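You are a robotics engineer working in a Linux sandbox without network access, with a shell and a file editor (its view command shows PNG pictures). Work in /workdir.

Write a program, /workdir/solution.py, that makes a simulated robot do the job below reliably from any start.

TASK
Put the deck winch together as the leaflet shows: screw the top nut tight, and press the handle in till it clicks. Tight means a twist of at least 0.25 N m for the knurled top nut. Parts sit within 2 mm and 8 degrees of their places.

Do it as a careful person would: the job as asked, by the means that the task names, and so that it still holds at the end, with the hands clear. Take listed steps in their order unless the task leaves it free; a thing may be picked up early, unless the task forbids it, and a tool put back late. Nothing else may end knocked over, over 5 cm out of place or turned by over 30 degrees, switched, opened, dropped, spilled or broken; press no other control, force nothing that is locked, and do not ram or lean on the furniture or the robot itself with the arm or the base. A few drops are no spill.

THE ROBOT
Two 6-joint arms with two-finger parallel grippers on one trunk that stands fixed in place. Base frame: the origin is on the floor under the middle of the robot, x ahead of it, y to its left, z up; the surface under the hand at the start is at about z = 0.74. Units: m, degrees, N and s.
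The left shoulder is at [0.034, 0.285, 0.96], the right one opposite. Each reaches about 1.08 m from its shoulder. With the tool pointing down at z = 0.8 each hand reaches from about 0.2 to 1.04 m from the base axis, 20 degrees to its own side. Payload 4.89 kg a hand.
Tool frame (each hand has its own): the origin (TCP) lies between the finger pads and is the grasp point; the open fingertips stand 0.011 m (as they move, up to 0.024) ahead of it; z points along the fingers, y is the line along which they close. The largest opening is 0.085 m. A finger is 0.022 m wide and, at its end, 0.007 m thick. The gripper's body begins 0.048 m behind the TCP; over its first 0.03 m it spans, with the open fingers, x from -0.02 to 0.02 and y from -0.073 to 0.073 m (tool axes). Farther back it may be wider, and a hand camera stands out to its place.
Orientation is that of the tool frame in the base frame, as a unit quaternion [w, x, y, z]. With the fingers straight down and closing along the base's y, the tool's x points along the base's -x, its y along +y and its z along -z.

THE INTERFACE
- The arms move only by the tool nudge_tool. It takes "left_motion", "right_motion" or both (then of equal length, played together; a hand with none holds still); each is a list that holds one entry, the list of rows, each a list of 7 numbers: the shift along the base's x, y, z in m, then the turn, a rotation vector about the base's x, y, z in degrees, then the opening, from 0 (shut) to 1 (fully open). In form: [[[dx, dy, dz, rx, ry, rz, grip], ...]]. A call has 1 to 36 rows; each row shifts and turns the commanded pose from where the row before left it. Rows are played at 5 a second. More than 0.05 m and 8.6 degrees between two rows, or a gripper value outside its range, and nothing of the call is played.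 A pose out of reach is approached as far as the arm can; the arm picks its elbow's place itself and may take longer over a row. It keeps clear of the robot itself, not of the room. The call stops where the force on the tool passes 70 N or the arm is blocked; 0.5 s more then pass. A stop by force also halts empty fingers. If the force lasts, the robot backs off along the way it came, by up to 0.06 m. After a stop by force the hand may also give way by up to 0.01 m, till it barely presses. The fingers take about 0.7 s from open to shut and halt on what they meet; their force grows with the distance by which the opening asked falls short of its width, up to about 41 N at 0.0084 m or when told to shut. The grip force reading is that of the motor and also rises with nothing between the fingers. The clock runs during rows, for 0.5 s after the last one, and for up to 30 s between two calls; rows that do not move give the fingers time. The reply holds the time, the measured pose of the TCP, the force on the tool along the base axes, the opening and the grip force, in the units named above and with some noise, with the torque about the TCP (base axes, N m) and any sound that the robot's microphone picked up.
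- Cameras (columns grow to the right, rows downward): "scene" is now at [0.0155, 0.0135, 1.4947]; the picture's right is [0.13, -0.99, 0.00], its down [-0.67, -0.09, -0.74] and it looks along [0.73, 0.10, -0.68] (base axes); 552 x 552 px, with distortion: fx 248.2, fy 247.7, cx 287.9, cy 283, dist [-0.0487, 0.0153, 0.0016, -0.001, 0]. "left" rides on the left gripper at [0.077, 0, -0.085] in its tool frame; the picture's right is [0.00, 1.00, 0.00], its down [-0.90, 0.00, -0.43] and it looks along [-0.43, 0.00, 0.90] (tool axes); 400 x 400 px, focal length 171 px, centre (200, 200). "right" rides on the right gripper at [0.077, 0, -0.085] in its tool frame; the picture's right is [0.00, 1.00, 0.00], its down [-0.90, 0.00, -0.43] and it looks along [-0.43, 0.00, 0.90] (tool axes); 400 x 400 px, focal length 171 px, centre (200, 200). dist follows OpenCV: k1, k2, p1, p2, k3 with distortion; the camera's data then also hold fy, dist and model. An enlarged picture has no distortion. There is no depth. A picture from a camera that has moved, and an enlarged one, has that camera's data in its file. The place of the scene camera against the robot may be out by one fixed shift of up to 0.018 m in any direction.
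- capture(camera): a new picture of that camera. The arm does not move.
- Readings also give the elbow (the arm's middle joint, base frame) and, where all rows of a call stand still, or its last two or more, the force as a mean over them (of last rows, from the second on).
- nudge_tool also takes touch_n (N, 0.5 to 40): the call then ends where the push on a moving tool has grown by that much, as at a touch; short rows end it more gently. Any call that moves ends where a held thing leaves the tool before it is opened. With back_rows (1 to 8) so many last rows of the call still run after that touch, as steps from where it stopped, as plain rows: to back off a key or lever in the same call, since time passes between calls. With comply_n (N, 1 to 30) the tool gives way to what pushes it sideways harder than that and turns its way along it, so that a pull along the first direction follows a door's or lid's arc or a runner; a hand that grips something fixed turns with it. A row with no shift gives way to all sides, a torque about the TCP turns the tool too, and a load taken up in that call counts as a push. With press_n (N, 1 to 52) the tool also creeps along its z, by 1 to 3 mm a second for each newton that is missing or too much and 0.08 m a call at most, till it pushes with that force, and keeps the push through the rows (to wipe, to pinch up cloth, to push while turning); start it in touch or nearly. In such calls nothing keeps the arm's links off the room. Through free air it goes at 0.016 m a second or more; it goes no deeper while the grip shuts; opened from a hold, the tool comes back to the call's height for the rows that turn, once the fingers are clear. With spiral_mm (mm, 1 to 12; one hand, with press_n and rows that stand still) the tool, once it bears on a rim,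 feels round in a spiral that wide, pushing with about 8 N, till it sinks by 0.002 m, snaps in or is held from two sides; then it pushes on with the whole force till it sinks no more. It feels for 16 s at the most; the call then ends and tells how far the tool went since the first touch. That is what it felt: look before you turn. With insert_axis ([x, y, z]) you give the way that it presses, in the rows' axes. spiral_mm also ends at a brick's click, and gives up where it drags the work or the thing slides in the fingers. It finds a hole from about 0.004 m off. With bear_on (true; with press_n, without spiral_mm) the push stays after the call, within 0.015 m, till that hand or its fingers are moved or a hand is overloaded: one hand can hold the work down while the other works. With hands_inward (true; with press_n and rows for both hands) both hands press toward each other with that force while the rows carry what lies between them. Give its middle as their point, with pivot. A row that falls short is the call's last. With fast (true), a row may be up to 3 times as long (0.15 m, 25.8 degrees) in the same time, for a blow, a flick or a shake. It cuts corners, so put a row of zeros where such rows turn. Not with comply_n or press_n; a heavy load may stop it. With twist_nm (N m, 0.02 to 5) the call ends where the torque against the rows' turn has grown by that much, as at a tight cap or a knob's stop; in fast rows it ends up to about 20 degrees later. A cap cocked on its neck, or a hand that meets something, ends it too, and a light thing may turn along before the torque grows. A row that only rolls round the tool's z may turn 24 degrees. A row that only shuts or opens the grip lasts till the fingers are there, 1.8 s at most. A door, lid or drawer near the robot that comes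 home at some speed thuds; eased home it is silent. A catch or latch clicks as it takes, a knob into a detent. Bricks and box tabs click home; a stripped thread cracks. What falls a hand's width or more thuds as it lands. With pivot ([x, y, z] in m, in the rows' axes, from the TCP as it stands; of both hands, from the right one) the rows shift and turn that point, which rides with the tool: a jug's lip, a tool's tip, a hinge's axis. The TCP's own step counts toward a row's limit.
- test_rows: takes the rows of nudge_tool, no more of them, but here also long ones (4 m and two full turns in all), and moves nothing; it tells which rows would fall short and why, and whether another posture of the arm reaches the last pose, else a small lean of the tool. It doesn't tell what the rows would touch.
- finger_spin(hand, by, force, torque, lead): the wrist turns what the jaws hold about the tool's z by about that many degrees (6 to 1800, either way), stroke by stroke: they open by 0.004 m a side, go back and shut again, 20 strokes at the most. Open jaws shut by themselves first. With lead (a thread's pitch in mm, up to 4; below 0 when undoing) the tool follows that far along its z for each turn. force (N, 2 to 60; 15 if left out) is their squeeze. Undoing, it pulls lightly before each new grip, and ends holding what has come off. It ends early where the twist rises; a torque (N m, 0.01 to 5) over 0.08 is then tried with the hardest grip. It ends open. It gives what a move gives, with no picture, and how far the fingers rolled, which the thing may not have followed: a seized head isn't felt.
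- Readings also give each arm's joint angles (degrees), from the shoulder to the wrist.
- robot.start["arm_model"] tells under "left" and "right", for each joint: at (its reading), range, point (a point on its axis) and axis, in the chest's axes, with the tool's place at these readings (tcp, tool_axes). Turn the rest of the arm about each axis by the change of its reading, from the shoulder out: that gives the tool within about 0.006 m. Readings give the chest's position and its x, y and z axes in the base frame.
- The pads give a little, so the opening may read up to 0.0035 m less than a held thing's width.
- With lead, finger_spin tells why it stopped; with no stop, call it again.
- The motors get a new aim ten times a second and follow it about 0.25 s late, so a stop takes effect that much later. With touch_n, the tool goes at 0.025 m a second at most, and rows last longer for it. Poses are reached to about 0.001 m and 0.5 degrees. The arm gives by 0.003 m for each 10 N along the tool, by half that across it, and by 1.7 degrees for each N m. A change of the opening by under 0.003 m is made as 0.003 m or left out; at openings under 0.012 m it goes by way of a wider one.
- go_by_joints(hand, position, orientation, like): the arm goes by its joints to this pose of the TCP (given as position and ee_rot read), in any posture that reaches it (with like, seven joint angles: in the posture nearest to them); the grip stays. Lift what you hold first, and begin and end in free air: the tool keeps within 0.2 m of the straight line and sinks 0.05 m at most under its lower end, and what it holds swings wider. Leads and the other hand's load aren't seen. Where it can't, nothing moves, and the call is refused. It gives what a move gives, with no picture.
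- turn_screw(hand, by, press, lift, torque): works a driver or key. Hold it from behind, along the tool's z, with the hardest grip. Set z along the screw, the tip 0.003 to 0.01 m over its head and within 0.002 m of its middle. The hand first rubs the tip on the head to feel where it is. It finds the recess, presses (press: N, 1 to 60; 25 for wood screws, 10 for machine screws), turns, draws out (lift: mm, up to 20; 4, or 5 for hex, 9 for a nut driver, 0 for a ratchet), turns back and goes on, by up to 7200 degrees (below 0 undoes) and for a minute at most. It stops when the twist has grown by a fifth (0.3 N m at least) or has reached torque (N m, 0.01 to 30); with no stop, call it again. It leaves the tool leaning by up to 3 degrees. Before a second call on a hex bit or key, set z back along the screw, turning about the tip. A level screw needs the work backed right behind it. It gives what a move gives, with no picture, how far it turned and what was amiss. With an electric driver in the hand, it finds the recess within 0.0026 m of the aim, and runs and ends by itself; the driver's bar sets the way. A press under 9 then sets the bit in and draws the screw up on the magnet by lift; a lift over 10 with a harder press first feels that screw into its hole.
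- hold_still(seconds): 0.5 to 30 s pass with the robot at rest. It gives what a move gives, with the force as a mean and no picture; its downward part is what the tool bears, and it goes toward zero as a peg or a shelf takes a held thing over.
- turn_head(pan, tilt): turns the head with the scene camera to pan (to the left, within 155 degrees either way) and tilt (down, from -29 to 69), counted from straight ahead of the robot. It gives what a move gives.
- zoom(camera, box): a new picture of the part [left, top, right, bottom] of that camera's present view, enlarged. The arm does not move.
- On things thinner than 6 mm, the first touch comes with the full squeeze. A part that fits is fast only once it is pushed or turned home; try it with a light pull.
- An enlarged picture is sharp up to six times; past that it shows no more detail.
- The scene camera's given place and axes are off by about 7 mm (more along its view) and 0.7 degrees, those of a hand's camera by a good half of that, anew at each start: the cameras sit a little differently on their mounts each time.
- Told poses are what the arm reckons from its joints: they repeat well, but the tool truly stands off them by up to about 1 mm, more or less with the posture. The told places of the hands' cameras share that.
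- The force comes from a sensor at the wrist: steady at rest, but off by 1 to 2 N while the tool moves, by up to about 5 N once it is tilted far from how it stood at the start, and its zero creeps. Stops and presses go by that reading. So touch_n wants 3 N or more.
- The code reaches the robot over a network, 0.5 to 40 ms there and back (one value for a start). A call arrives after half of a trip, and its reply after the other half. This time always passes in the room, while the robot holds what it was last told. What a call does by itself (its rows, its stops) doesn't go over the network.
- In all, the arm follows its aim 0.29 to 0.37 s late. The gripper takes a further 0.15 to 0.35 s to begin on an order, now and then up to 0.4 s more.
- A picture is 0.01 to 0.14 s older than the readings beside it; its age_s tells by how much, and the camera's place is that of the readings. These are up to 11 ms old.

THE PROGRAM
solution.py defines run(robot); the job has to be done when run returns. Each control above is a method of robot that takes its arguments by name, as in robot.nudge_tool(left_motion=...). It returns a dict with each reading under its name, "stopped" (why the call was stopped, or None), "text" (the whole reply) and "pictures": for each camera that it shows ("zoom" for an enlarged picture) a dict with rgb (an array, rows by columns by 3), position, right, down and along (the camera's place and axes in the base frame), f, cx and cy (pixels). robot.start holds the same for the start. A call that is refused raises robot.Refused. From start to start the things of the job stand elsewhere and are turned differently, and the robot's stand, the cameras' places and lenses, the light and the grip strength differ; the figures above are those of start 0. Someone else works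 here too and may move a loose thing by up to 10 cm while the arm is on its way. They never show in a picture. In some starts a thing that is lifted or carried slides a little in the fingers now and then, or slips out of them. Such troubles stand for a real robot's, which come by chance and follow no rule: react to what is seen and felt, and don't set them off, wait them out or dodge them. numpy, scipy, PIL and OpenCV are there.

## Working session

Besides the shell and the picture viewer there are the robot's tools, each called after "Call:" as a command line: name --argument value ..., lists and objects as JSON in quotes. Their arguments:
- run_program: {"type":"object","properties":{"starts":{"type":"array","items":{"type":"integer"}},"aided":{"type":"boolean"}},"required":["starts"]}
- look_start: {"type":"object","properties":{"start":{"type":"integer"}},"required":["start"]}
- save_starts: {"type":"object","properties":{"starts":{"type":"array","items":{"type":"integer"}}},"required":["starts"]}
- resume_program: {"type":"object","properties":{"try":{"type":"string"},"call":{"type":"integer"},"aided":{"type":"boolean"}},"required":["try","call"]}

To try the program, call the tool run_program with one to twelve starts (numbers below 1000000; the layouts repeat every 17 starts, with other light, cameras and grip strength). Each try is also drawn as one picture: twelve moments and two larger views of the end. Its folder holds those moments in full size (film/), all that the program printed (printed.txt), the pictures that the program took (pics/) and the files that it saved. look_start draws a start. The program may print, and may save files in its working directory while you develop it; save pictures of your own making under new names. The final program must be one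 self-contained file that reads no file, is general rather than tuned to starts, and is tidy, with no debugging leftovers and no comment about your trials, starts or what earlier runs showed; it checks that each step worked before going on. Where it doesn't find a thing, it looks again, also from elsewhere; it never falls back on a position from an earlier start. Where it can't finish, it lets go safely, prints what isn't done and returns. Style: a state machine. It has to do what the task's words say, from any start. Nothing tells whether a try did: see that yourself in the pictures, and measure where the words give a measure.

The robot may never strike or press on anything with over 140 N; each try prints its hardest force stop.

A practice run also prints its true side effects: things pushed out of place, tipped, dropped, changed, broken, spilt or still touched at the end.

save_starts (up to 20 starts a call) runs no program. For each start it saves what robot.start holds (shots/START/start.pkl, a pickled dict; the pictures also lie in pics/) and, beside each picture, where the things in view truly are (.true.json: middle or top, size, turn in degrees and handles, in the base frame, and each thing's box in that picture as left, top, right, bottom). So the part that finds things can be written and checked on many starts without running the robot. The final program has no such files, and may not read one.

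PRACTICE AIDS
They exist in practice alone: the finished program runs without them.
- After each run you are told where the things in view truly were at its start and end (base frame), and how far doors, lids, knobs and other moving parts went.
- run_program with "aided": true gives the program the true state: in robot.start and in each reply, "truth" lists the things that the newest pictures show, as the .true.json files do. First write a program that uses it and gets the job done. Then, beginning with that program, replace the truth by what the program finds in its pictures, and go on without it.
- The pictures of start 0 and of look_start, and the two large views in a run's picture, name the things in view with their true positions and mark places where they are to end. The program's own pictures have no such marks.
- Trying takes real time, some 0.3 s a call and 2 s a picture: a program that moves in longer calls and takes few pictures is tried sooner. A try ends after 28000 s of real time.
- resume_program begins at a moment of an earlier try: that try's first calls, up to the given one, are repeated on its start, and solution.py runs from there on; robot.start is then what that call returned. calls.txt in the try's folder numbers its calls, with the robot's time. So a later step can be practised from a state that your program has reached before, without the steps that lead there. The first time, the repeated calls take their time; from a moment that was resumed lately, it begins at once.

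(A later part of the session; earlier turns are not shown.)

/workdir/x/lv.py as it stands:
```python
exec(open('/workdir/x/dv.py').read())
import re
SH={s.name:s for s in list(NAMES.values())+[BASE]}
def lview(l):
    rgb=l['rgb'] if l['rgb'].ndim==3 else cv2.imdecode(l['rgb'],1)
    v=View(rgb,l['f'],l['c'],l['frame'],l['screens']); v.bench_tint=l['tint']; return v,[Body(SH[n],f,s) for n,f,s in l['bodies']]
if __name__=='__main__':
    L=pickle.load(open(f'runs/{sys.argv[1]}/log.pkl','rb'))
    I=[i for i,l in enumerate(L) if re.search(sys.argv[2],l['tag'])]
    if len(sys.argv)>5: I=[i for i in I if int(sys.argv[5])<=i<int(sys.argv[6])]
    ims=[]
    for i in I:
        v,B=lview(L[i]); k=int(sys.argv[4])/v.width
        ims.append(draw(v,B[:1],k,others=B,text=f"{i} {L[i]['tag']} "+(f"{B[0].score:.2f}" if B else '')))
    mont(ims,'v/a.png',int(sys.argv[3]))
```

View /workdir/v/a.png

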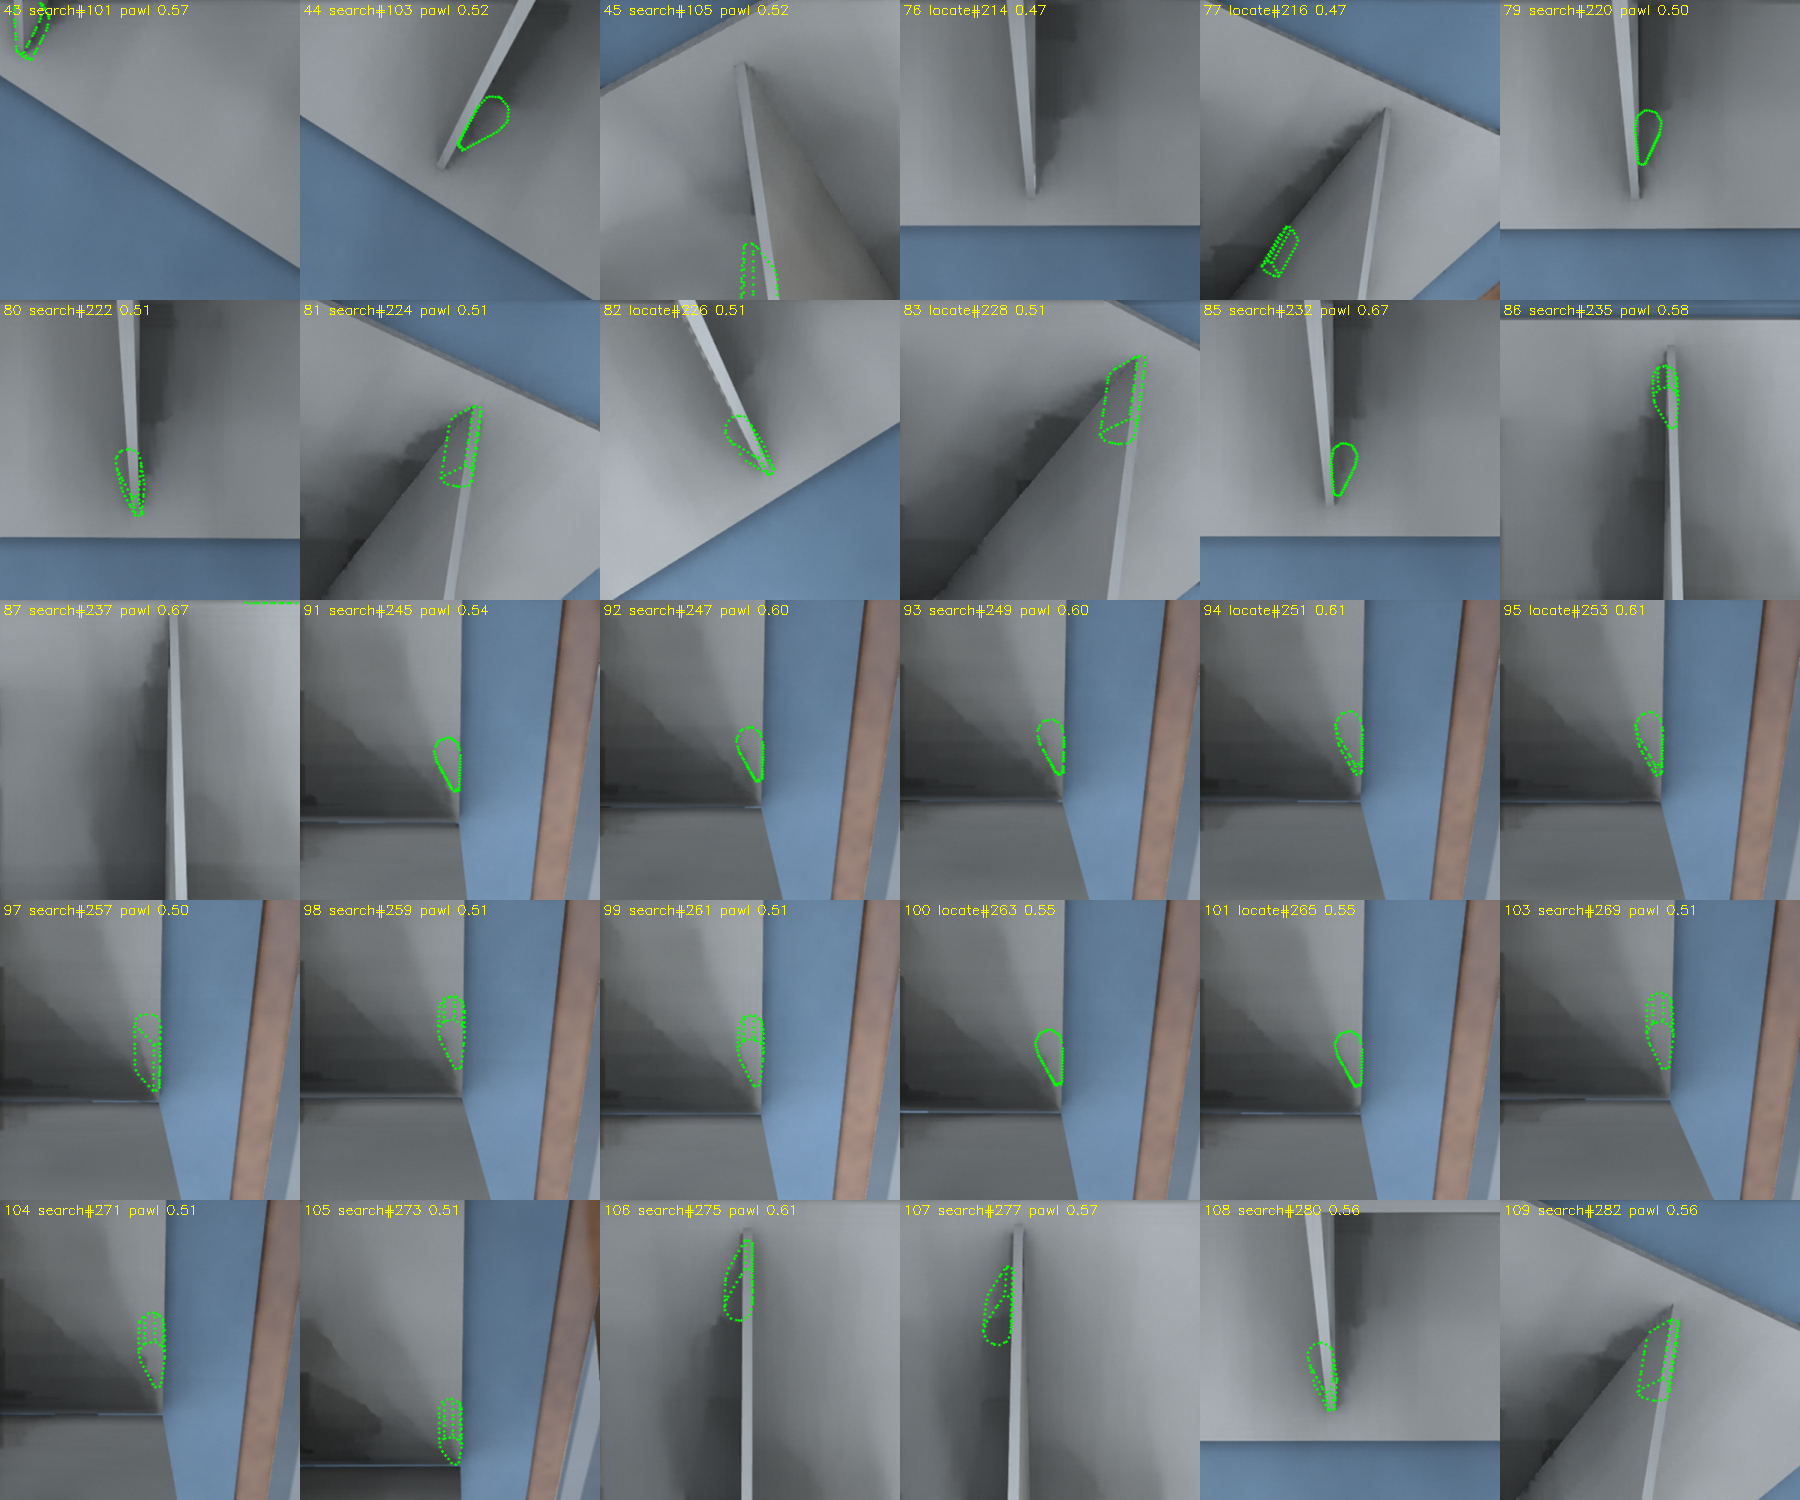

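```bash
cd /workdir && wc -l src/*.py && cat src/c_wfind.py
```

```text
    91 src/a_geometry.py
   198 src/b_shapes.py
   271 src/c_vision.py
   162 src/c_wfind.py
   108 src/d_reach.py
   227 src/e_arm.py
   360 src/f_bench.py
   376 src/g_plan.py
   371 src/h_job.py
  2164 total


# ---------------------------------------------------------------- recognising things

# How a part may lie, as (roll, pitch): as it is set out, fallen over on the level, or leaning on something.
SMALL_ROUND_PARTS = AXLE, GEAR, WASHER, BEARING, SPACER, RING, NUT
UPRIGHT = [(0, 0)]
TUMBLED = {**dict.fromkeys(SMALL_ROUND_PARTS, [(30, 0), (90, 0)]),
           PAWL: [(90, PAWL_TAPER)],
           DRUM: [(111, 0), (20, 0)],
           HANDLE: [(0, 0), (90, 0), (-90, 0), (45, 0), (-45, 0), (0, 15), (40, 15), (-40, 15)]}
PROPPED = {**dict.fromkeys(SMALL_ROUND_PARTS, [(15, 0), (50, 0), (70, 0)]),
           PAWL: [*itertools.product(range(0, 180, 30), (-45, -15, 15, 45)), (90, -75), (90, -90)],
           HANDLE: [*itertools.product((-90, 0, 90), (-45, 30, 50)), (45, 50), (-45, 50)]}

GREYS = ('dark', 'black', 'steel', 'white', 'paper')
POSSIBLE, LIKELY, SURE = 0.36, 0.45, 0.7
WORK_AREA = np.array([(0.27, -0.72), (1.17, 0.72)])
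MAT = np.array([(-0.405, -0.595), (0.35, 0.595)])


def attitudes(shape, tips):
    """Turns that tip a shape by given angles about its x and its y, and then head it every way."""
    for roll, pitch in tips:
        for yaw in range(0, 360 if roll or pitch else max(shape.period, 1), 10 if shape.size > 0.15 else 15):
            yield turn(yaw * Z) @ turn(pitch * Y) @ turn(roll * X)


def levels(place, radius, bodies):
    """The heights of the low, level surfaces near a place."""
    near = [body for body in bodies if length(body.middle - place) < body.shape.size + radius]
    tops = [body.points[body.skyward > 0.99] for body in near]
    heights = np.concatenate([top[length(top[:, :2] - place[:2]) < radius, 2] for top in tops] + [[TABLE]])
    return heights[heights < TABLE + 0.06]


def inside_mat(places, base):
    """How far places lie inside the mat to which the winch base is bolted."""
    offsets = places[..., :2] - base.frame[:2, 3]
    return np.minimum(offsets - MAT[0], MAT[1] - offsets).min(-1)


def silhouettes(view, bodies, colours):
    """A mask of the pixels that some bodies take up; of the large ones, only the pieces in some colours count."""
    mask = np.zeros(view.rgb.shape[:2], np.uint8)
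    for body in bodies:
        compact = body.shape.size < 0.1 or body.shape is DRUM
        pixels = view.project(body.points[compact | np.isin(body.shape.colours, colours)])[0]
        if len(pixels := np.int32(pixels[view.holds(pixels, 0)])):
            dots = np.zeros_like(mask)
            dots[pixels[:, 1], pixels[:, 0]] = 1
            if compact:
                cv2.fillConvexPoly(dots, cv2.convexHull(pixels), 1)
            girth = 2 * int(min(body.shape.spacing * view.pixels_per_metre(body.middle), 20)) + 5
            mask |= cv2.dilate(dots, np.ones((girth, girth), np.uint8))
    return mask


def stray_edges(view, bodies, scale):
    """How nearly each pixel lies on an edge that none of some bodies has, at a scale in pixels per metre."""
    girth = 1 + 2 * int(scale * MM)
    edges = cv2.dilate(ramp(view.gradients[..., 0], view.faint, 3 * view.faint), np.ones((girth, girth), np.uint8))
    for body in bodies:
        ends = body.shape.edge_points[:, None] + body.shape.edge_steps[:, None] * [[-0.5], [0.5]]
        pixels = view.project(carry(body.frame, ends))[0]
        width = 4 + int(scale * (4 * MM + 0.7 * body.shape.spacing))
        cv2.polylines(edges, np.int32(pixels[view.holds(pixels, -90).all(1)]), False, 0, width)
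    return edges


def unexplained(view, colour, known, scale):
    """How far each pixel shows a colour that no known body accounts for. Grey on grey tells only by its edges."""
    if colour not in GREYS:
        alike = [body for body in known if colour in body.shape.colours]
        return view.colour(colour) * (1 - silhouettes(view, alike, colour))
    plain = [body for body in known if body.shape in (LEAFLET, RING, WASHER)]
    patterned = [body for body in known if body not in plain]
    edges = stray_edges(view, plain + [body for body in known if body.shape is BOARD], scale)
    signs = np.where(silhouettes(view, plain, GREYS), edges, 1)
    return view.colour(colour) * signs * (1 - silhouettes(view, patterned, GREYS))


def spots(view, shapes, known):
    """The middles of the patches of some shapes' colour on the mat that no known body accounts for."""
    radius = min(min(shape.size / 7, 0.01 if shape is HANDLE else 0.05) for shape in shapes)
    places = view.at_height((np.indices((80, 80)).T.reshape(-1, 2) + 0.5) * view.width / 80, TABLE + radius)
    free = view.visible(places) & ((places[:, :2] > WORK_AREA[0]) & (places[:, :2] < WORK_AREA[1])).all(1)
    for body in known:
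        if body.shape is BASE:
            free &= inside_mat(places, body) > radius
        if body.shape is LEAFLET:
            free &= ~view.behind(places, body.frame @ SHEET[0], *SHEET[1:])
    scale = view.pixels_per_metre(np.median(places, 0))
    signs = unexplained(view, shapes[0].cue, known, scale)
    blur = max(1.5, 0.7 * radius * scale)
    density = cv2.GaussianBlur(signs * cv2.resize(np.float32(free).reshape(80, 80), signs.shape), (0, 0), min(blur, 40))
    for _ in range(8):
        _, peak, _, pixel = cv2.minMaxLoc(density)
        if peak < 0.17:
            return
        yield np.array(pixel, float)
        cv2.circle(density, pixel, int(3.5 * blur), 0, -1)


def covers(bodies, view, pixel):
    return any(length(view.project(body.points)[0] - pixel).min() < 6 for body in bodies)


def refine(body, views, ways, others):
    """Fits a body to shrunk pictures first, and then to finer ones."""
    for pixels in 80, 260:
        body = fit(body, [view.shrunk(body, pixels) for view in views], ways, others, (3, 3, 2, 2))
    return body


def recognise(shape, tips, pixel, view, others):
    """The best fit of a shape, tipped in one of the given ways, to what lies at a pixel."""
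    guesses = []
    level = levels(view.at_height(pixel, TABLE + 0.02), 0.008, others).max()
    for attitude in attitudes(shape, tips):
        points = carry(attitude, shape.points)
        spotted = points[(shape.colours == shape.colours[0]) & (shape.normals @ attitude[2, :3] > 0.3)].mean(0)
        foot = TABLE if shape.size > 0.15 else level
        place = view.at_height(pixel, foot + spotted[2] - points[:, 2].min())
        guesses.append(Body(shape, shift(place - spotted) @ attitude))
    small = view.shrunk(guesses[0], 60)
    slid = [slide(guess, small, (0.2 if tips is UPRIGHT else 0.25) * shape.size, others) for guess in guesses]
    ways = ANY_WAY if tips is not UPRIGHT or shape is HANDLE else freedom((20, 20, view.height_doubt), (0, 0, 30))
    best = best_of(refine(guess, [view], ways, others) for guess in best_of(slid, 4))
    return best if tips is UPRIGHT or shape is HANDLE else Body(shape, best.frame, 0.87 * best.score)


@cache
def clash(one, other):
    """Whether two bodies claim the same room."""
    if length(one.middle - other.middle) > (one.shape.size + other.shape.size) / 2:
        return False
    small, large = sorted((one, other), key=lambda body: body.shape.size)
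    return np.median(KDTree(large.points).query(small.points[::7])[0]) < 0.004 + 0.08 * small.shape.size


def distinct(bodies, wanted):
    """The likeliest of the bodies, no more than are wanted and none that clashes with a better one."""
    kept = []
    for body in sorted(bodies, key=lambda body: -body.score):
        if (body.score > LIKELY and not any(clash(body, other) for other in kept)
                and sum(other.shape is body.shape for other in kept) < wanted.count(body.shape)):
            kept.append(body)
    return kept


def take_stock(wanted, views, known):
    """Finds as many of the wanted shapes, which share a colour, as the views show."""
    shapes, found = list(dict.fromkeys(wanted)), []
    trials = [(shape, UPRIGHT) for shape in shapes]
    trials += [(shape, tips[shape]) for tips in (TUMBLED, PROPPED) for shape in shapes if shape in tips]
    seeds = [(view, pixel) for view in views for pixel in spots(view, shapes, known)]
    for (shape, tips), (view, pixel) in itertools.product(trials, seeds):
        sure = [body for body in found if body.score > SURE and (tips is not UPRIGHT or body.shape is shape)]
        if sum(body.shape is shape for body in sure) < wanted.count(shape) and not covers(sure, view, pixel):
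            found = distinct(found + [recognise(shape, tips, pixel, view, known)], wanted)
    return found
```

```bash
cd /workdir && diff keep/c_wfind_028.txt src/c_wfind.py; cat x/sp.py; cat x/sr.py; cat x/fp.py; ls keep runs | head -150
```

```text
13c13,14
<            PAWL: [*itertools.product(range(0, 180, 30), (-45, -15, 15, 45)), (90, -75), (90, -90)]}
---
>            PAWL: [*itertools.product(range(0, 180, 30), (-45, -15, 15, 45)), (90, -75), (90, -90)],
>            HANDLE: [*itertools.product((-90, 0, 90), (-45, 30, 50)), (45, 50), (-45, 50)]}
42,45c43,46
< def accounted_for(view, colour, known):
<     """A mask of the pixels at which the known bodies may show a colour."""
<     mask, look_alikes = np.zeros(view.rgb.shape[:2], np.uint8), GREYS if colour in GREYS else colour
<     for body in known:
---
> def silhouettes(view, bodies, colours):
>     """A mask of the pixels that some bodies take up; of the large ones, only the pieces in some colours count."""
>     mask = np.zeros(view.rgb.shape[:2], np.uint8)
>     for body in bodies:
47c48
<         pixels = view.project(body.points[compact | np.isin(body.shape.colours, look_alikes)])[0]
---
>         pixels = view.project(body.points[compact | np.isin(body.shape.colours, colours)])[0]
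57a59,82
> def stray_edges(view, bodies, scale):
>     """How nearly each pixel lies on an edge that none of some bodies has, at a scale in pixels per metre."""
>     girth = 1 + 2 * int(scale * MM)
>     edges = cv2.dilate(ramp(view.gradients[..., 0], view.faint, 3 * view.faint), np.ones((girth, girth), np.uint8))
>     for body in bodies:
>         ends = body.shape.edge_points[:, None] + body.shape.edge_steps[:, None] * [[-0.5], [0.5]]
>         pixels = view.project(carry(body.frame, ends))[0]
>         width = 4 + int(scale * (4 * MM + 0.7 * body.shape.spacing))
>         cv2.polylines(edges, np.int32(pixels[view.holds(pixels, -90).all(1)]), False, 0, width)
>     return edges
> 
> 
> def unexplained(view, colour, known, scale):
>     """How far each pixel shows a colour that no known body accounts for. Grey on grey tells only by its edges."""
>     if colour not in GREYS:
>         alike = [body for body in known if colour in body.shape.colours]
>         return view.colour(colour) * (1 - silhouettes(view, alike, colour))
>     plain = [body for body in known if body.shape in (LEAFLET, RING, WASHER)]
>     patterned = [body for body in known if body not in plain]
>     edges = stray_edges(view, plain + [body for body in known if body.shape is BOARD], scale)
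>     signs = np.where(silhouettes(view, plain, GREYS), edges, 1)
>     return view.colour(colour) * signs * (1 - silhouettes(view, patterned, GREYS))
> 
> 
60c85
<     colour, radius = shapes[0].cue, min(min(shape.size / 7, 0.01 if shape is HANDLE else 0.05) for shape in shapes)
---
>     radius = min(min(shape.size / 7, 0.01 if shape is HANDLE else 0.05) for shape in shapes)
62,63c87
<     free = view.visible(places, others=[body for body in known if body.shape is LEAFLET])
<     free &= ((places[:, :2] > WORK_AREA[0]) & (places[:, :2] < WORK_AREA[1])).all(1)
---
>     free = view.visible(places) & ((places[:, :2] > WORK_AREA[0]) & (places[:, :2] < WORK_AREA[1])).all(1)
67,70c91,97
<     free = cv2.resize(np.float32(free).reshape(80, 80), view.rgb.shape[:2]) * (1 - accounted_for(view, colour, known))
<     blur = max(1.5, 0.7 * radius * view.pixels_per_metre(np.median(places, 0)))
<     density = cv2.GaussianBlur(view.colour(colour) * free, (0, 0), min(blur, 40))
<     for _ in range(6):
---
>         if body.shape is LEAFLET:
>             free &= ~view.behind(places, body.frame @ SHEET[0], *SHEET[1:])
>     scale = view.pixels_per_metre(np.median(places, 0))
>     signs = unexplained(view, shapes[0].cue, known, scale)
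>     blur = max(1.5, 0.7 * radius * scale)
>     density = cv2.GaussianBlur(signs * cv2.resize(np.float32(free).reshape(80, 80), signs.shape), (0, 0), min(blur, 40))
>     for _ in range(8):
# spots: old against new on the first sweep, all parts known
exec(open('x/lv.py').read().split("if __name__")[0])
sys.path.insert(0,'keep'); new=spots; src=open('keep/c_wfind_028.txt').read(); exec(src[src.index('def accounted_for'):src.index('def covers')]); old=spots
ims=[];tot=np.zeros((2,3),int)
for r in sys.argv[1:]:
    L=pickle.load(open(r,'rb')); S=[l for l in L if l['tag'].startswith('search')][:12]; K=[l for l in L if l['tag'].startswith('locate')]
    if not K or 'known' not in K[0]: continue
    known=[Body(SH[n],f,s) for n,f,s in K[0]['known']]
    for l in S:
        v,_=lview(l)
        for k,sh in enumerate(([PAWL,AXLE],[RING,BEARING],[NUT,GEAR])):
            a,b=list(old(v,sh,known)),list(new(v,sh,known)); tot[:,k]+=len(a),len(b)
            if len(b)>len(a) and len(ims)<20:
                im=draw(v,[],.7,text=r[5:17]+' '+sh[0].name)
                for p in b: cv2.circle(im,tuple(np.int32(p*.7)),7,(0,0,255),1)
                for p in a: cv2.circle(im,tuple(np.int32(p*.7)),4,(0,255,0),1)
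                ims.append(im)
print(tot); mont(ims,'v/a.png',5)
# recall of spots on the first sweep: old against new, with what is known at that time
exec(open('x/lv.py').read().split("if __name__")[0])
new=spots; src=open('keep/c_wfind_028.txt').read(); exec(src[src.index('def accounted_for'):src.index('def covers')]); old=spots
tot={}
for r in sys.argv[1:]:
    L=pickle.load(open(r,'rb')); S=[l for l in L if l['tag'].startswith('search')][:12]; K=[l for l in L if l['tag'].startswith('locate')]
    if not K or 'known' not in K[0]: continue
    allk=[Body(SH[n],f,s) for n,f,s in K[0]['known']]; V=[lview(l)[0] for l in S]
    for sh,later in (([RING,BEARING],[WASHER,PAWL,AXLE]),([WASHER],[PAWL,AXLE]),([PAWL,AXLE],[])):
        known=[b for b in allk if b.shape not in sh+later]
        for j,f in enumerate((old,new)):
            P=[list(f(v,sh,known)) for v in V]
            for b in allk:
                if b.shape in sh:
                    n=sum(any(covers([b],v,p) for p in ps) for v,ps in zip(V,P))
                    t=tot.setdefault(b.shape.name,np.zeros((2,3),int)); t[j]+=1,n,n==0
for k,t in tot.items(): print(k,t.tolist())
# re-run take_stock on logged follow-up pictures of steel parts
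exec(open('x/lv.py').read().split("if __name__")[0])
for r in sys.argv[1:]:
    L=pickle.load(open(r+'/log.pkl','rb')); n=0
    for i,l in enumerate(L):
        if l.get('wanted',[''])[0] not in('pawl','gear axle'): continue
        v,B=lview(l); known=[Body(SH[n],f,s) for n,f,s in l['known']]; n+=1
        N=take_stock([SH[w] for w in l['wanted']],[v],known)
        d=lambda B:[(b.shape.name,round(b.score,2),(b.middle/MM).round().tolist(),round(angle(b.axis,Z))) for b in B]
        if len(N)!=len(B) or any(a.shape is not b.shape or length(a.middle-b.middle)>.003 for a,b in zip(N,B)): print(r[5:],i,d(B),'->',d(N),flush=True)
    print(r,n,'pictures')
keep:
c_wfind_028.txt
g_makeshift.py
src018
v013.py
v014.py
v015.py
v022.py
v022dev.py
v025.py
v027.py
v027_pre_tidy.py
v028.py
v030.py
v033.py

runs:
003_start0
004_start0
005_start17
006_start0
006_start1
006_start3
006_start8
007_start13
008_start1
009_start2
009_start4
009_start6
010_start2
010_start6
010_start9
011_start1
011_start2
011_start6
012_start1
012_start14
012_start2
012_start6
012_start9
013_start0
013_start1
013_start10
013_start2
013_start3
013_start4
013_start5
013_start6
013_start9
014_start0
014_start10
014_start11
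014_start12
014_start13
014_start15
014_start16
014_start3
014_start5
014_start7
014_start8
015_start12
015_start13
015_start15
015_start16
015_start5
015_start8
016_start12
016_start16
016_start2
016_start7
017_start18
017_start19
017_start21
017_start23
017_start26
017_start31
018_start20
018_start22
018_start24
018_start27
018_start28
018_start30
019_start27
020_start27
021_start22
022_start20
023_start102
023_start103
023_start104
023_start105
023_start106
023_start107
024_start40
024_start41
024_start42
024_start43
024_start44
025_start107
025_start108
025_start109
025_start110
025_start111
025_start112
025_start113
025_start114
025_start115
025_start116
025_start117
025_start118
026_start110
027_start110
027_start119
027_start120
027_start121
027_start122
027_start123
027_start124
027_start125
027_start126
027_start127
027_start128
027_start129
028_start130
028_start131
028_start132
028_start133
028_start134
028_start135
028_start136
028_start137
028_start138
028_start139
028_start140
028_start141
029_start131
030_start45
030_start46
030_start47
030_start48
030_start49
030_start50
030_start51
031_start51
032_start51
033_start52
033_start53
033_start54
033_start55
033_start56
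033_start57
```

```bash
cd /workdir && cat src/f_bench.py
```

```text
# ---------------------------------------------------------------- knowing the bench

ALIKE_IN_COLOUR = (DRUM,), (HANDLE,), (SPACER,), (NUT, GEAR), (RING, BEARING), (WASHER,), (AXLE, PAWL)
SWEEP_TILES = (-0.27, 0.4), (-0.03, 0.4), (0.16, 0.36), (0.19, 0.12), (-0.03, 0.14), (-0.27, 0.14)


def find_screw(view, guess):
    """The pixel of the middle of a pale screw head near a point of the brown plate, or None."""
    steps = np.arange(-40, 41) * 0.4
    x, y = np.meshgrid(steps, steps)
    pale = -sample(view.tint[..., 1], view.project(guess + np.dstack([x, y, 0 * x]) * MM)[0])
    smooth = cv2.GaussianBlur(pale, (0, 0), 6)[26:-26, 26:-26]
    middle = steps[26:][list(cv2.minMaxLoc(smooth)[3])]
    for _ in range(3):
        radius = np.hypot(x - middle[0], y - middle[1])
        head, plate = pale[radius < 4], pale[(radius > 6.8) & (radius < 8.5)]
        contrast = max(np.median(head) - np.median(plate), 0.2)
        weights = ramp((pale - np.median(plate)) / contrast, 0.3, 0.7) * (radius < 7.5)
        if weights.sum() < 1:
            return None
        middle = np.array([np.average(x, weights=weights), np.average(y, weights=weights)])
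    pixel = view.project(guess + np.r_[middle, 0] * MM)[0]
    return pixel if head.min() - plate.max() > 0.08 and view.holds(pixel, 12) else None


def sight_line(yaw, tilt):
    """A frame whose z looks down, tilted toward a heading."""
    return turn(yaw * Z) @ turn((180 - tilt) * Y)


def vantages(point, distances):
    """Tool poses from which a hand's camera sees a point, each with its line of sight."""
    for distance, yaw, tilt, lean in itertools.product(distances, range(0, 360, 30), (0, 15, 30, 45, 62), (0, -20)):
        hand, sight = sight_line(yaw, tilt + lean), sight_line(yaw, tilt)[:3, 2]
        yield shift(point - distance * sight - carry(hand, MOUNT[:3, 3])) @ hand, sight


def looking(yaw, tilt):
    """The wish for a certain line of sight."""
    return lambda sight, tool: angle(sight, sight_line(yaw, tilt)[:3, 2]) / 40


def headed(yaw, tilt):
    """The wish for a certain line of sight, with the hand headed the same way."""
    return lambda sight, tool: looking(yaw, tilt)(sight, tool) + angle(tool[:3, 1], sight_line(yaw, tilt)[:3, 1]) / 40


def crossing(view, point):
    """The wish for a line of sight that crosses that of another picture."""
    return lambda sight, tool: abs(angle(sight, point - view.eye) - 45) / 25 + angle(sight, -Z) / 120


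def square_to(*directions):
    """The wish for a line of sight at right angles to some directions."""
    return lambda sight, tool: 2 * abs(unit(np.array(directions)) @ sight).sum()


def patch(middle, half):
    """Points over a level square."""
    return middle + half * np.array(list(itertools.product((-1, -0.3, 0.3, 1), (-1, -0.3, 0.3, 1), [0])))


def reversed_leaflet(body):
    return Body(body.shape, body.frame @ turn(180 * Z))


def rightside_up(body):
    """The same body in a frame whose z points up where either end will do, and whose y is level if it is round."""
    if body.axis[2] < 0 and body.shape not in (DRUM, HANDLE):
        body = body.turned_over()
    spin = heading(body.frame[2, :3]) if body.shape.period == ROUND else 0
    return Body(body.shape, body.frame @ turn(spin * Z), body.score)


def ways_to_rest(body):
    """The directions in a part that may point up when it rests on the level, each with the degrees it may seem off."""
    up = body.frame[2, :3]
    if body.shape is PAWL:
        return [(Z, 4), (turn(np.sign(up[1]) * (90 + PAWL_TAPER) * Z)[:3, 0], 8), (X, 8)]
    return [] if body.shape is HANDLE else [(Z, 4), (up * [1, 1, 0], 8)]


def settle(body, views, others):
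    """Fits a part to crossing views; one that stands or lies on a known surface is put exactly on it."""
    sight = unit(body.middle - views[0].eye)
    foot = body.bottom
    trials = [body.moved(shift(sight * (height - foot) / sight[2])) for height in TABLE + np.arange(0, 0.06, 0.003)]
    trials = [rate(trial, [view.shrunk(body, 70) for view in views], others) for trial in trials]
    free = rightside_up(best_of(refine(trial, views, ANY_WAY, others) for trial in [body] + best_of(trials, 2)))
    for up, tolerance in ways_to_rest(free):
        resting = free.frame[:3, :3] @ up
        if angle(resting, Z) < tolerance:
            level = free.moved(righting(resting, free.middle))
            drop = min(levels(free.middle, body.shape.size / 2, others) - level.bottom, key=abs)
            return fit(level.moved(shift(drop * Z * (abs(drop) < 2 * MM))), views, ON_THE_LEVEL, others)
    return free


class Bench:
    """What is known of the things on the bench, and the looking that keeps it true."""

    def __init__(self, robot):
        self.robot = robot
        self.arms = left, right = Arm(robot, 'left', 1), Arm(robot, 'right', -1)
        left.partner, right.partner = right, left
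        self.base = None
        self.furniture, self.loose, self.fitted, self.mirages = [], [], [], []
        self.doubt, self.floor = 0.02, TABLE + 0.12

    def bodies(self, *without):
        known = [self.base] + self.furniture + self.loose + self.fitted
        return [body for body in known if body and body not in without]

    def clutter(self, arm, *without):
        """What an arm has to avoid. The other arm counts as parked unless it holds something."""
        other = arm.partner
        joints, carried = (other.joints, [other.held]) if other.load else (PARKED, [])
        hand = carry(tool_at(joints, other.side), [-0.03 * Z, 0.05 * X - 0.1 * Z])
        unsure = [reversed_leaflet(body) for body in self.furniture if body.shape is LEAFLET and self.doubt]
        return Clutter(self.bodies(*without) + unsure + carried, np.r_[skeleton(joints, other.side), hand],
                       self.doubt, self.floor)

    def clutter_by_arm(self, *without):
        return {arm: self.clutter(arm, *without) for arm in self.arms}

    def park(self, arm):
        if abs(arm.joints - PARKED).max() > 3:
            arm.travel(tool_at(PARKED, arm.side), self.clutter(arm))

    def go(self, arm, goal):
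        if not arm.partner.load:
            self.park(arm.partner)
        arm.travel(goal, self.clutter(arm))

    def look(self, points, span, wish, arms=None, without=(), distances=(0.18, 0.25, 0.33, 0.42)):
        """A picture of some points from the free place that shows them and best meets a wish for a line of sight."""
        middle, probes = (points.min(0) + points.max(0)) / 2, points[::len(points) // 60 + 1] + 2 * MM * Z
        clutter = {arm: self.clutter(arm) for arm in arms or self.arms}
        others, numbers = self.bodies(*without), itertools.count()
        options = sorted((wish(sight, tool) + ramp(joints[2], 22, 7) + length(joints - arm.joints) / 400
                          + length(tool[:3, 3] - middle), next(numbers), arm, tool, False)
                         for arm in clutter for tool, sight in vantages(middle, distances)
                         if in_limits(joints := solve(tool, arm.side)))
        while options:
            cost, number, arm, tool, judged = heapq.heappop(options)
            if judged and arm.route(tool, clutter[arm]):
                self.go(arm, tool)
                return arm.photograph(middle, span)
            if not judged and arm.gap(solve(tool, arm.side), clutter[arm]) > BERTH + 7 * MM:
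                hidden = 1 - arm.camera(tool).visible(probes, others=others).mean()
                heapq.heappush(options, (cost + 2.5 * hidden, number, arm, tool, True))
        raise Trouble('no camera gets a view of the place')

    def look_at(self, body, wish, margin=0.04, without=()):
        distances = np.array([0.16, 0.23, 0.31]) + body.shape.size / 2
        return self.look(body.points, body.shape.size + margin, wish, without=[body, *without], distances=distances)

    def overview(self, pan, tilt):
        """Finds the base, the board and the leaflets with the head's camera; tells whether all of them showed."""
        self.robot.turn_head(pan=pan, tilt=tilt)
        picture = self.robot.capture(camera='scene')['pictures']['scene']
        whole = View(picture['rgb'], picture['f'], (picture['cx'], picture['cy']), picture_frame(picture))
        view = enlarge(self.robot, 'scene', whole, np.array([0.78, 0, TABLE + 0.04]), 1.2)
        view.balance()
        view.colour_weight, view.height_doubt = 0.6, 12
        found = []
        for shapes in [BASE], [BOARD], [LEAFLET, LEAFLET]:
            found += take_stock(shapes, [view], found)
        if found and found[0].shape is BASE:
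            self.base, *self.furniture = [body.moved(shift((TABLE - body.frame[2, 3]) * Z)) for body in found]
        return len(found) == 4

    def sight_screws(self, arm, yaw, tilt):
        """Pictures the base, moves the known things to where it shows, and lists the screws seen."""
        plate = patch(carry(self.base.frame, 0.025 * Z), 0.07)
        view = self.look(plate, 0.25 + self.doubt, headed(yaw * arm.side, tilt), [arm], distances=(0.22, 0.28, 0.34))
        seen = refine(slide(self.base, view.shrunk(self.base, 100), 0.01 + 2 * self.doubt), [view], ON_THE_LEVEL, ())
        if seen.score < LIKELY:
            return []
        self.furniture = [body.moved(shift(seen.middle - self.base.middle)) for body in self.furniture]
        self.base = seen
        return [(arm, view, carry(seen.frame, screw), pixel) for screw in SCREWS
                if (pixel := find_screw(view, carry(seen.frame, screw))) is not None]

    def calibrate(self, sightings):
        """Finds the base exactly, with the errors of the camera mounts and the joints; tells whether that worked."""
        guess = Body(BASE, shift(self.base.frame[:3, 3]) @ turn(wrap(heading(self.base.frame[:3, 0]), 180) * Z))
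        screws = [SCREWS[length(carry(guess.frame, SCREWS) - place).argmin()] for _, _, place, _ in sightings]
        spreads = np.array([99, 99, 99, 0.5] + 2 * (3 * [6] + 3 * [0.6] + 5 * [0.08]))

        def misfits(unknowns):
            self.base = Body(BASE, guess.frame @ shift(np.r_[unknowns[:2], 0] * MM) @ turn(unknowns[2] * Z))
            for arm, errors in zip(self.arms, unknowns[4:].reshape(2, -1)):
                arm.stand, arm.mount = shift(unknowns[3] * MM * Z), shift(errors[:3] * MM) @ MOUNT @ turn(errors[3:6])
                arm.joint_errors = np.r_[errors[6:], 0]
            for arm, view in {sighting[:2] for sighting in sightings}:
                view.frame = arm.true(view.told) @ arm.mount
            gaps = [view.project(carry(self.base.frame, screw))[0] - pixel
                    for screw, (_, view, _, pixel) in zip(screws, sightings)]
            return np.r_[unknowns / spreads, np.ravel(gaps) / 0.25]

        solution = least_squares(misfits, 0 * spreads, loss='soft_l1', f_scale=2)
        fitting = length(misfits(solution.x)[len(spreads):].reshape(-1, 2)) < 4
        self.furniture = [body.moved(shift(self.base.middle - guess.middle)) for body in self.furniture]
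        views, yaw = {sighting[1] for sighting in sightings}, heading(self.base.frame[:3, 0])
        frames = [shift(self.base.frame[:3, 3]) @ turn(wrap(yaw + quarter, 180) * Z) for quarter in (0, 90)]
        self.base = Body(BASE, best_of(rate(Body(SEATS, frame), views) for frame in frames).frame)
        witnesses = [sighting[0] for sighting, fits in zip(sightings, fitting) if fits]
        return all(witnesses.count(arm) >= 13 for arm in self.arms)

    def survey(self):
        """Measures the furniture; only a view from the side tells for sure which way a leaflet leans."""
        for index, body in enumerate(self.furniture):
            leaning, side = body.shape is LEAFLET, np.sign(body.middle[1] - self.base.middle[1])
            view = self.look_at(body, looking(50 * side, 45) if leaning else looking(0, 15), margin=0.1)
            guesses = [body, reversed_leaflet(body)] if leaning else [body]
            self.furniture[index] = best_of(refine(guess, [view], ON_THE_LEVEL, self.bodies(body)) for guess in guesses)
        self.doubt = 0.0

    def sweep(self, yaw, tilt):
        """Pictures of the whole work area."""
        tiles = [(arm, patch(carry(self.base.frame, [x, y * arm.side, 0.02]), 0.06))
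                 for arm in self.arms for x, y in SWEEP_TILES]
        return [self.look(tile, 0.36, looking(yaw * arm.side, tilt), [arm], distances=(0.3, 0.36, 0.42))
                for arm, tile in tiles]

    def look_round(self, place, yaws, tilt):
        """Pictures of the bench round a place, one for each heading."""
        area = patch(np.r_[place[:2], TABLE + 0.02], 0.06)
        return [self.look(area, 0.32, looking(yaw, tilt), distances=(0.26, 0.32, 0.38)) for yaw in yaws]

    def rounds(self, place):
        """Ever wider sets of pictures in which to look for something last known at a place."""
        if place is not None:
            yield self.look_round(place, [0], 0)
            yield self.look_round(place, [80, -80], 35)
        yield self.sweep(0, 0)
        yield self.look_round(carry(self.base.frame, 0.08 * X), [80, -80], 35)
        yield self.sweep(-60, 30)

    def search(self, wanted, place=None):
        """Looks for parts, again and from elsewhere, till as many lie known on the bench as are wanted."""
        for views in self.rounds(place):
            for kind in ALIKE_IN_COLOUR:
                self.identify([shape for shape in wanted if shape in kind], views)
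                if HANDLE in kind and not any(body.shape is REST for body in self.furniture):
                    self.furniture += take_stock([REST], views, self.bodies())
            if not self.missing(wanted):
                break
        self.floor = TABLE

    def identify(self, wanted, views):
        """Takes a closer look at the patches in the views that are most like the wanted parts, till all are found."""
        visited = []
        for tipped in [True] if HANDLE in wanted else [False, True]:
            missing = self.missing(wanted)
            leads = [recognise(shape, TUMBLED[shape] if tipped else UPRIGHT, pixel, view, self.bodies())
                     for view in views if missing for pixel in spots(view, missing, self.bodies())
                     for shape in dict.fromkeys(missing)]
            most_looks = len(visited) + len(missing) + 2
            for lead in sorted(leads, key=lambda lead: -lead.score):
                size, missing = lead.shape.size, self.missing(wanted)
                taken = visited + [body.middle for body in self.loose if body.shape in wanted]
                if (lead.shape in missing and lead.score > (0.3 if tipped else 0.38) and len(visited) < most_looks
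                        and all(length((lead.middle - place)[:2]) > min(size / 3, 0.03) for place in taken)):
                    visited.append(lead.middle)
                    self.follow_up(lead, missing)

    def follow_up(self, lead, wanted):
        """Notes the wanted parts that a closer picture shows at a lead; a doubtful one has to pass a second look."""
        closer = self.look_at(lead, looking(0, 0), margin=0.04 + lead.shape.size / 2)
        for body in take_stock(wanted, [closer], self.bodies()):
            whole = closer.holds(closer.project(body.points)[0]).mean() > 0.85
            if whole and not any(other.shape is body.shape and clash(body, other) for other in self.mirages):
                self.loose.insert(0, body)
                if body.score < SURE:
                    self.study(body)

    def missing(self, wanted):
        return [shape for shape in dict.fromkeys(wanted) for _ in range(wanted.count(shape) - len(self.lying(shape)))]

    def lying(self, shape):
        return [body for body in self.loose if body.shape is shape]

    def trace(self, seat):
        """Looks whether a part has fallen into its seat or has caught on the way there, and notes it if so."""
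        stations = [seat.body.moved(shift(height * Z)) for height in np.arange(0, seat.entry + 3 * MM, 3 * MM)]
        points, others = np.concatenate([station.points for station in stations]), self.bodies()
        views = [self.look(points, seat.entry + seat.body.shape.size + 0.03, looking(yaw, 40)) for yaw in (45, -45)]
        trials = [rate(station, [view.shrunk(station, 50) for view in views], others) for station in stations]
        seen = best_of(refine(trial, views, ANY_WAY, others) for trial in stations[:1] + best_of(trials, 5))
        if seen.score > LIKELY:
            self.loose.insert(0, seen)

    def study(self, part):
        """Measures a part from close by. Gives it at its true place, or None if it is not there."""
        others = self.bodies(part)
        views = [self.look_at(part, looking(0, 0))]
        seen = refine(slide(part, views[0].shrunk(part, 80), 0.012, others), views, ON_THE_LEVEL, others)
        if seen.score < SURE:
            seen = best_of([seen] + take_stock([part.shape], views, others))
        if seen.score > POSSIBLE:
            views.append(self.look_at(seen, crossing(views[0], seen.middle), without=[part]))
            seen = settle(seen, views, others)
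        if POSSIBLE < seen.score < SURE:
            rivals = take_stock([part.shape], views[1:], others)
            seen = best_of([seen] + [settle(rival, views[::-1], others) for rival in rivals])
        sunk = seen.bottom < TABLE - 5 * MM
        if seen.score < LIKELY or sunk or any(same_part(seen, body) for body in self.fitted):
            self.dismiss(part)
            return None
        if part.shape is NUT and seen.axis @ part.axis < 0:
            seen = seen.turned_over()  # its faces look alike, so what was known of them stands
        self.loose = [seen] + [body for body in self.loose if body is not part and not same_part(seen, body)]
        return seen

    def dismiss(self, part):
        """Forgets a part that is not where it seemed to be, and will not be misled there again."""
        self.loose.remove(part)
        self.mirages.append(part)

    def forget_around(self, place):
        """Forgets the loose parts near a place, so that they are looked for afresh."""
        self.loose = [body for body in self.loose if length(body.middle - place) > 0.07]

    def load_unmoved(self, arm):
        """Whether, as far as the hand's own camera can tell, the held part sits as it was taken."""
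        held, tool, others = arm.held, arm.tool, self.bodies()
        view = arm.photograph(held.middle, held.shape.size + 0.025, colour_weight=0.2)
        if Outline(held, view, others).share < 0.4:
            return True
        sight = unit(held.middle - view.eye)
        axes = pose(np.array([np.cross(tool[:3, 1], sight), tool[:3, 1], sight]).T)
        small, ways = view.shrunk(held, 70), freedom((10, 2, 0), (2, 5, 2), axes)
        slips = [rate(held.moved(shift(offset * MM * axes[:3, 0])), [small], others) for offset in range(-8, 9)]
        seen = best_of(refine(guess, [view], ways, others) for guess in (held, best_of(slips)))
        return seen.score > LIKELY and close_to(seen, held, 1.2 * MM, 4)

    def gauge_load(self, arm):
        """Measures with both hands' cameras how the held part sits in the fingers."""
        held, tool, others, size = arm.held, arm.tool, self.bodies(), arm.load.shape.size
        views = [arm.photograph(held.middle, size + 0.04, colour_weight=0.2)]
        sight, distances = held.middle - views[0].eye, np.array([0.2, 0.27, 0.34]) + size / 2
        wish = crossing(views[0], held.middle) if held.shape is HANDLE else square_to(tool[:3, 1], sight)
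        views.append(self.look(held.points, size + 0.04, wish, [arm.partner], distances=distances))
        small, pads = [view.shrunk(held, 40) for view in views], carry(tool, 0.015 * Z)
        motions = [shift(tool[:3, :3] @ [x, 0, z] * MM) @ turn_about(pads, tilt * tool[:3, 1])
                   for x, z, tilt in itertools.product(range(-8, 9, 2), range(-4, 11, 2), range(-30, 31, 10))]
        slips = [rate(held.moved(motion), small, others) for motion in motions]
        held = best_of(refine(guess, views, ANY_WAY, others) for guess in [held] + best_of(slips, 4))
        if held.shape is HANDLE:
            hub = held.points[length(held.points - held.frame[:3, 3]) < 0.035]
            for yaw in -90, 10:
                with contextlib.suppress(Trouble):
                    views.append(self.look(hub, 0.11, looking(yaw * arm.partner.side, 62), [arm.partner]))
            held = fit(refine(held, views, ANY_WAY, others), views, ANY_WAY, others)
        self.park(arm.partner)
        return held.moved(inverse(tool))
```

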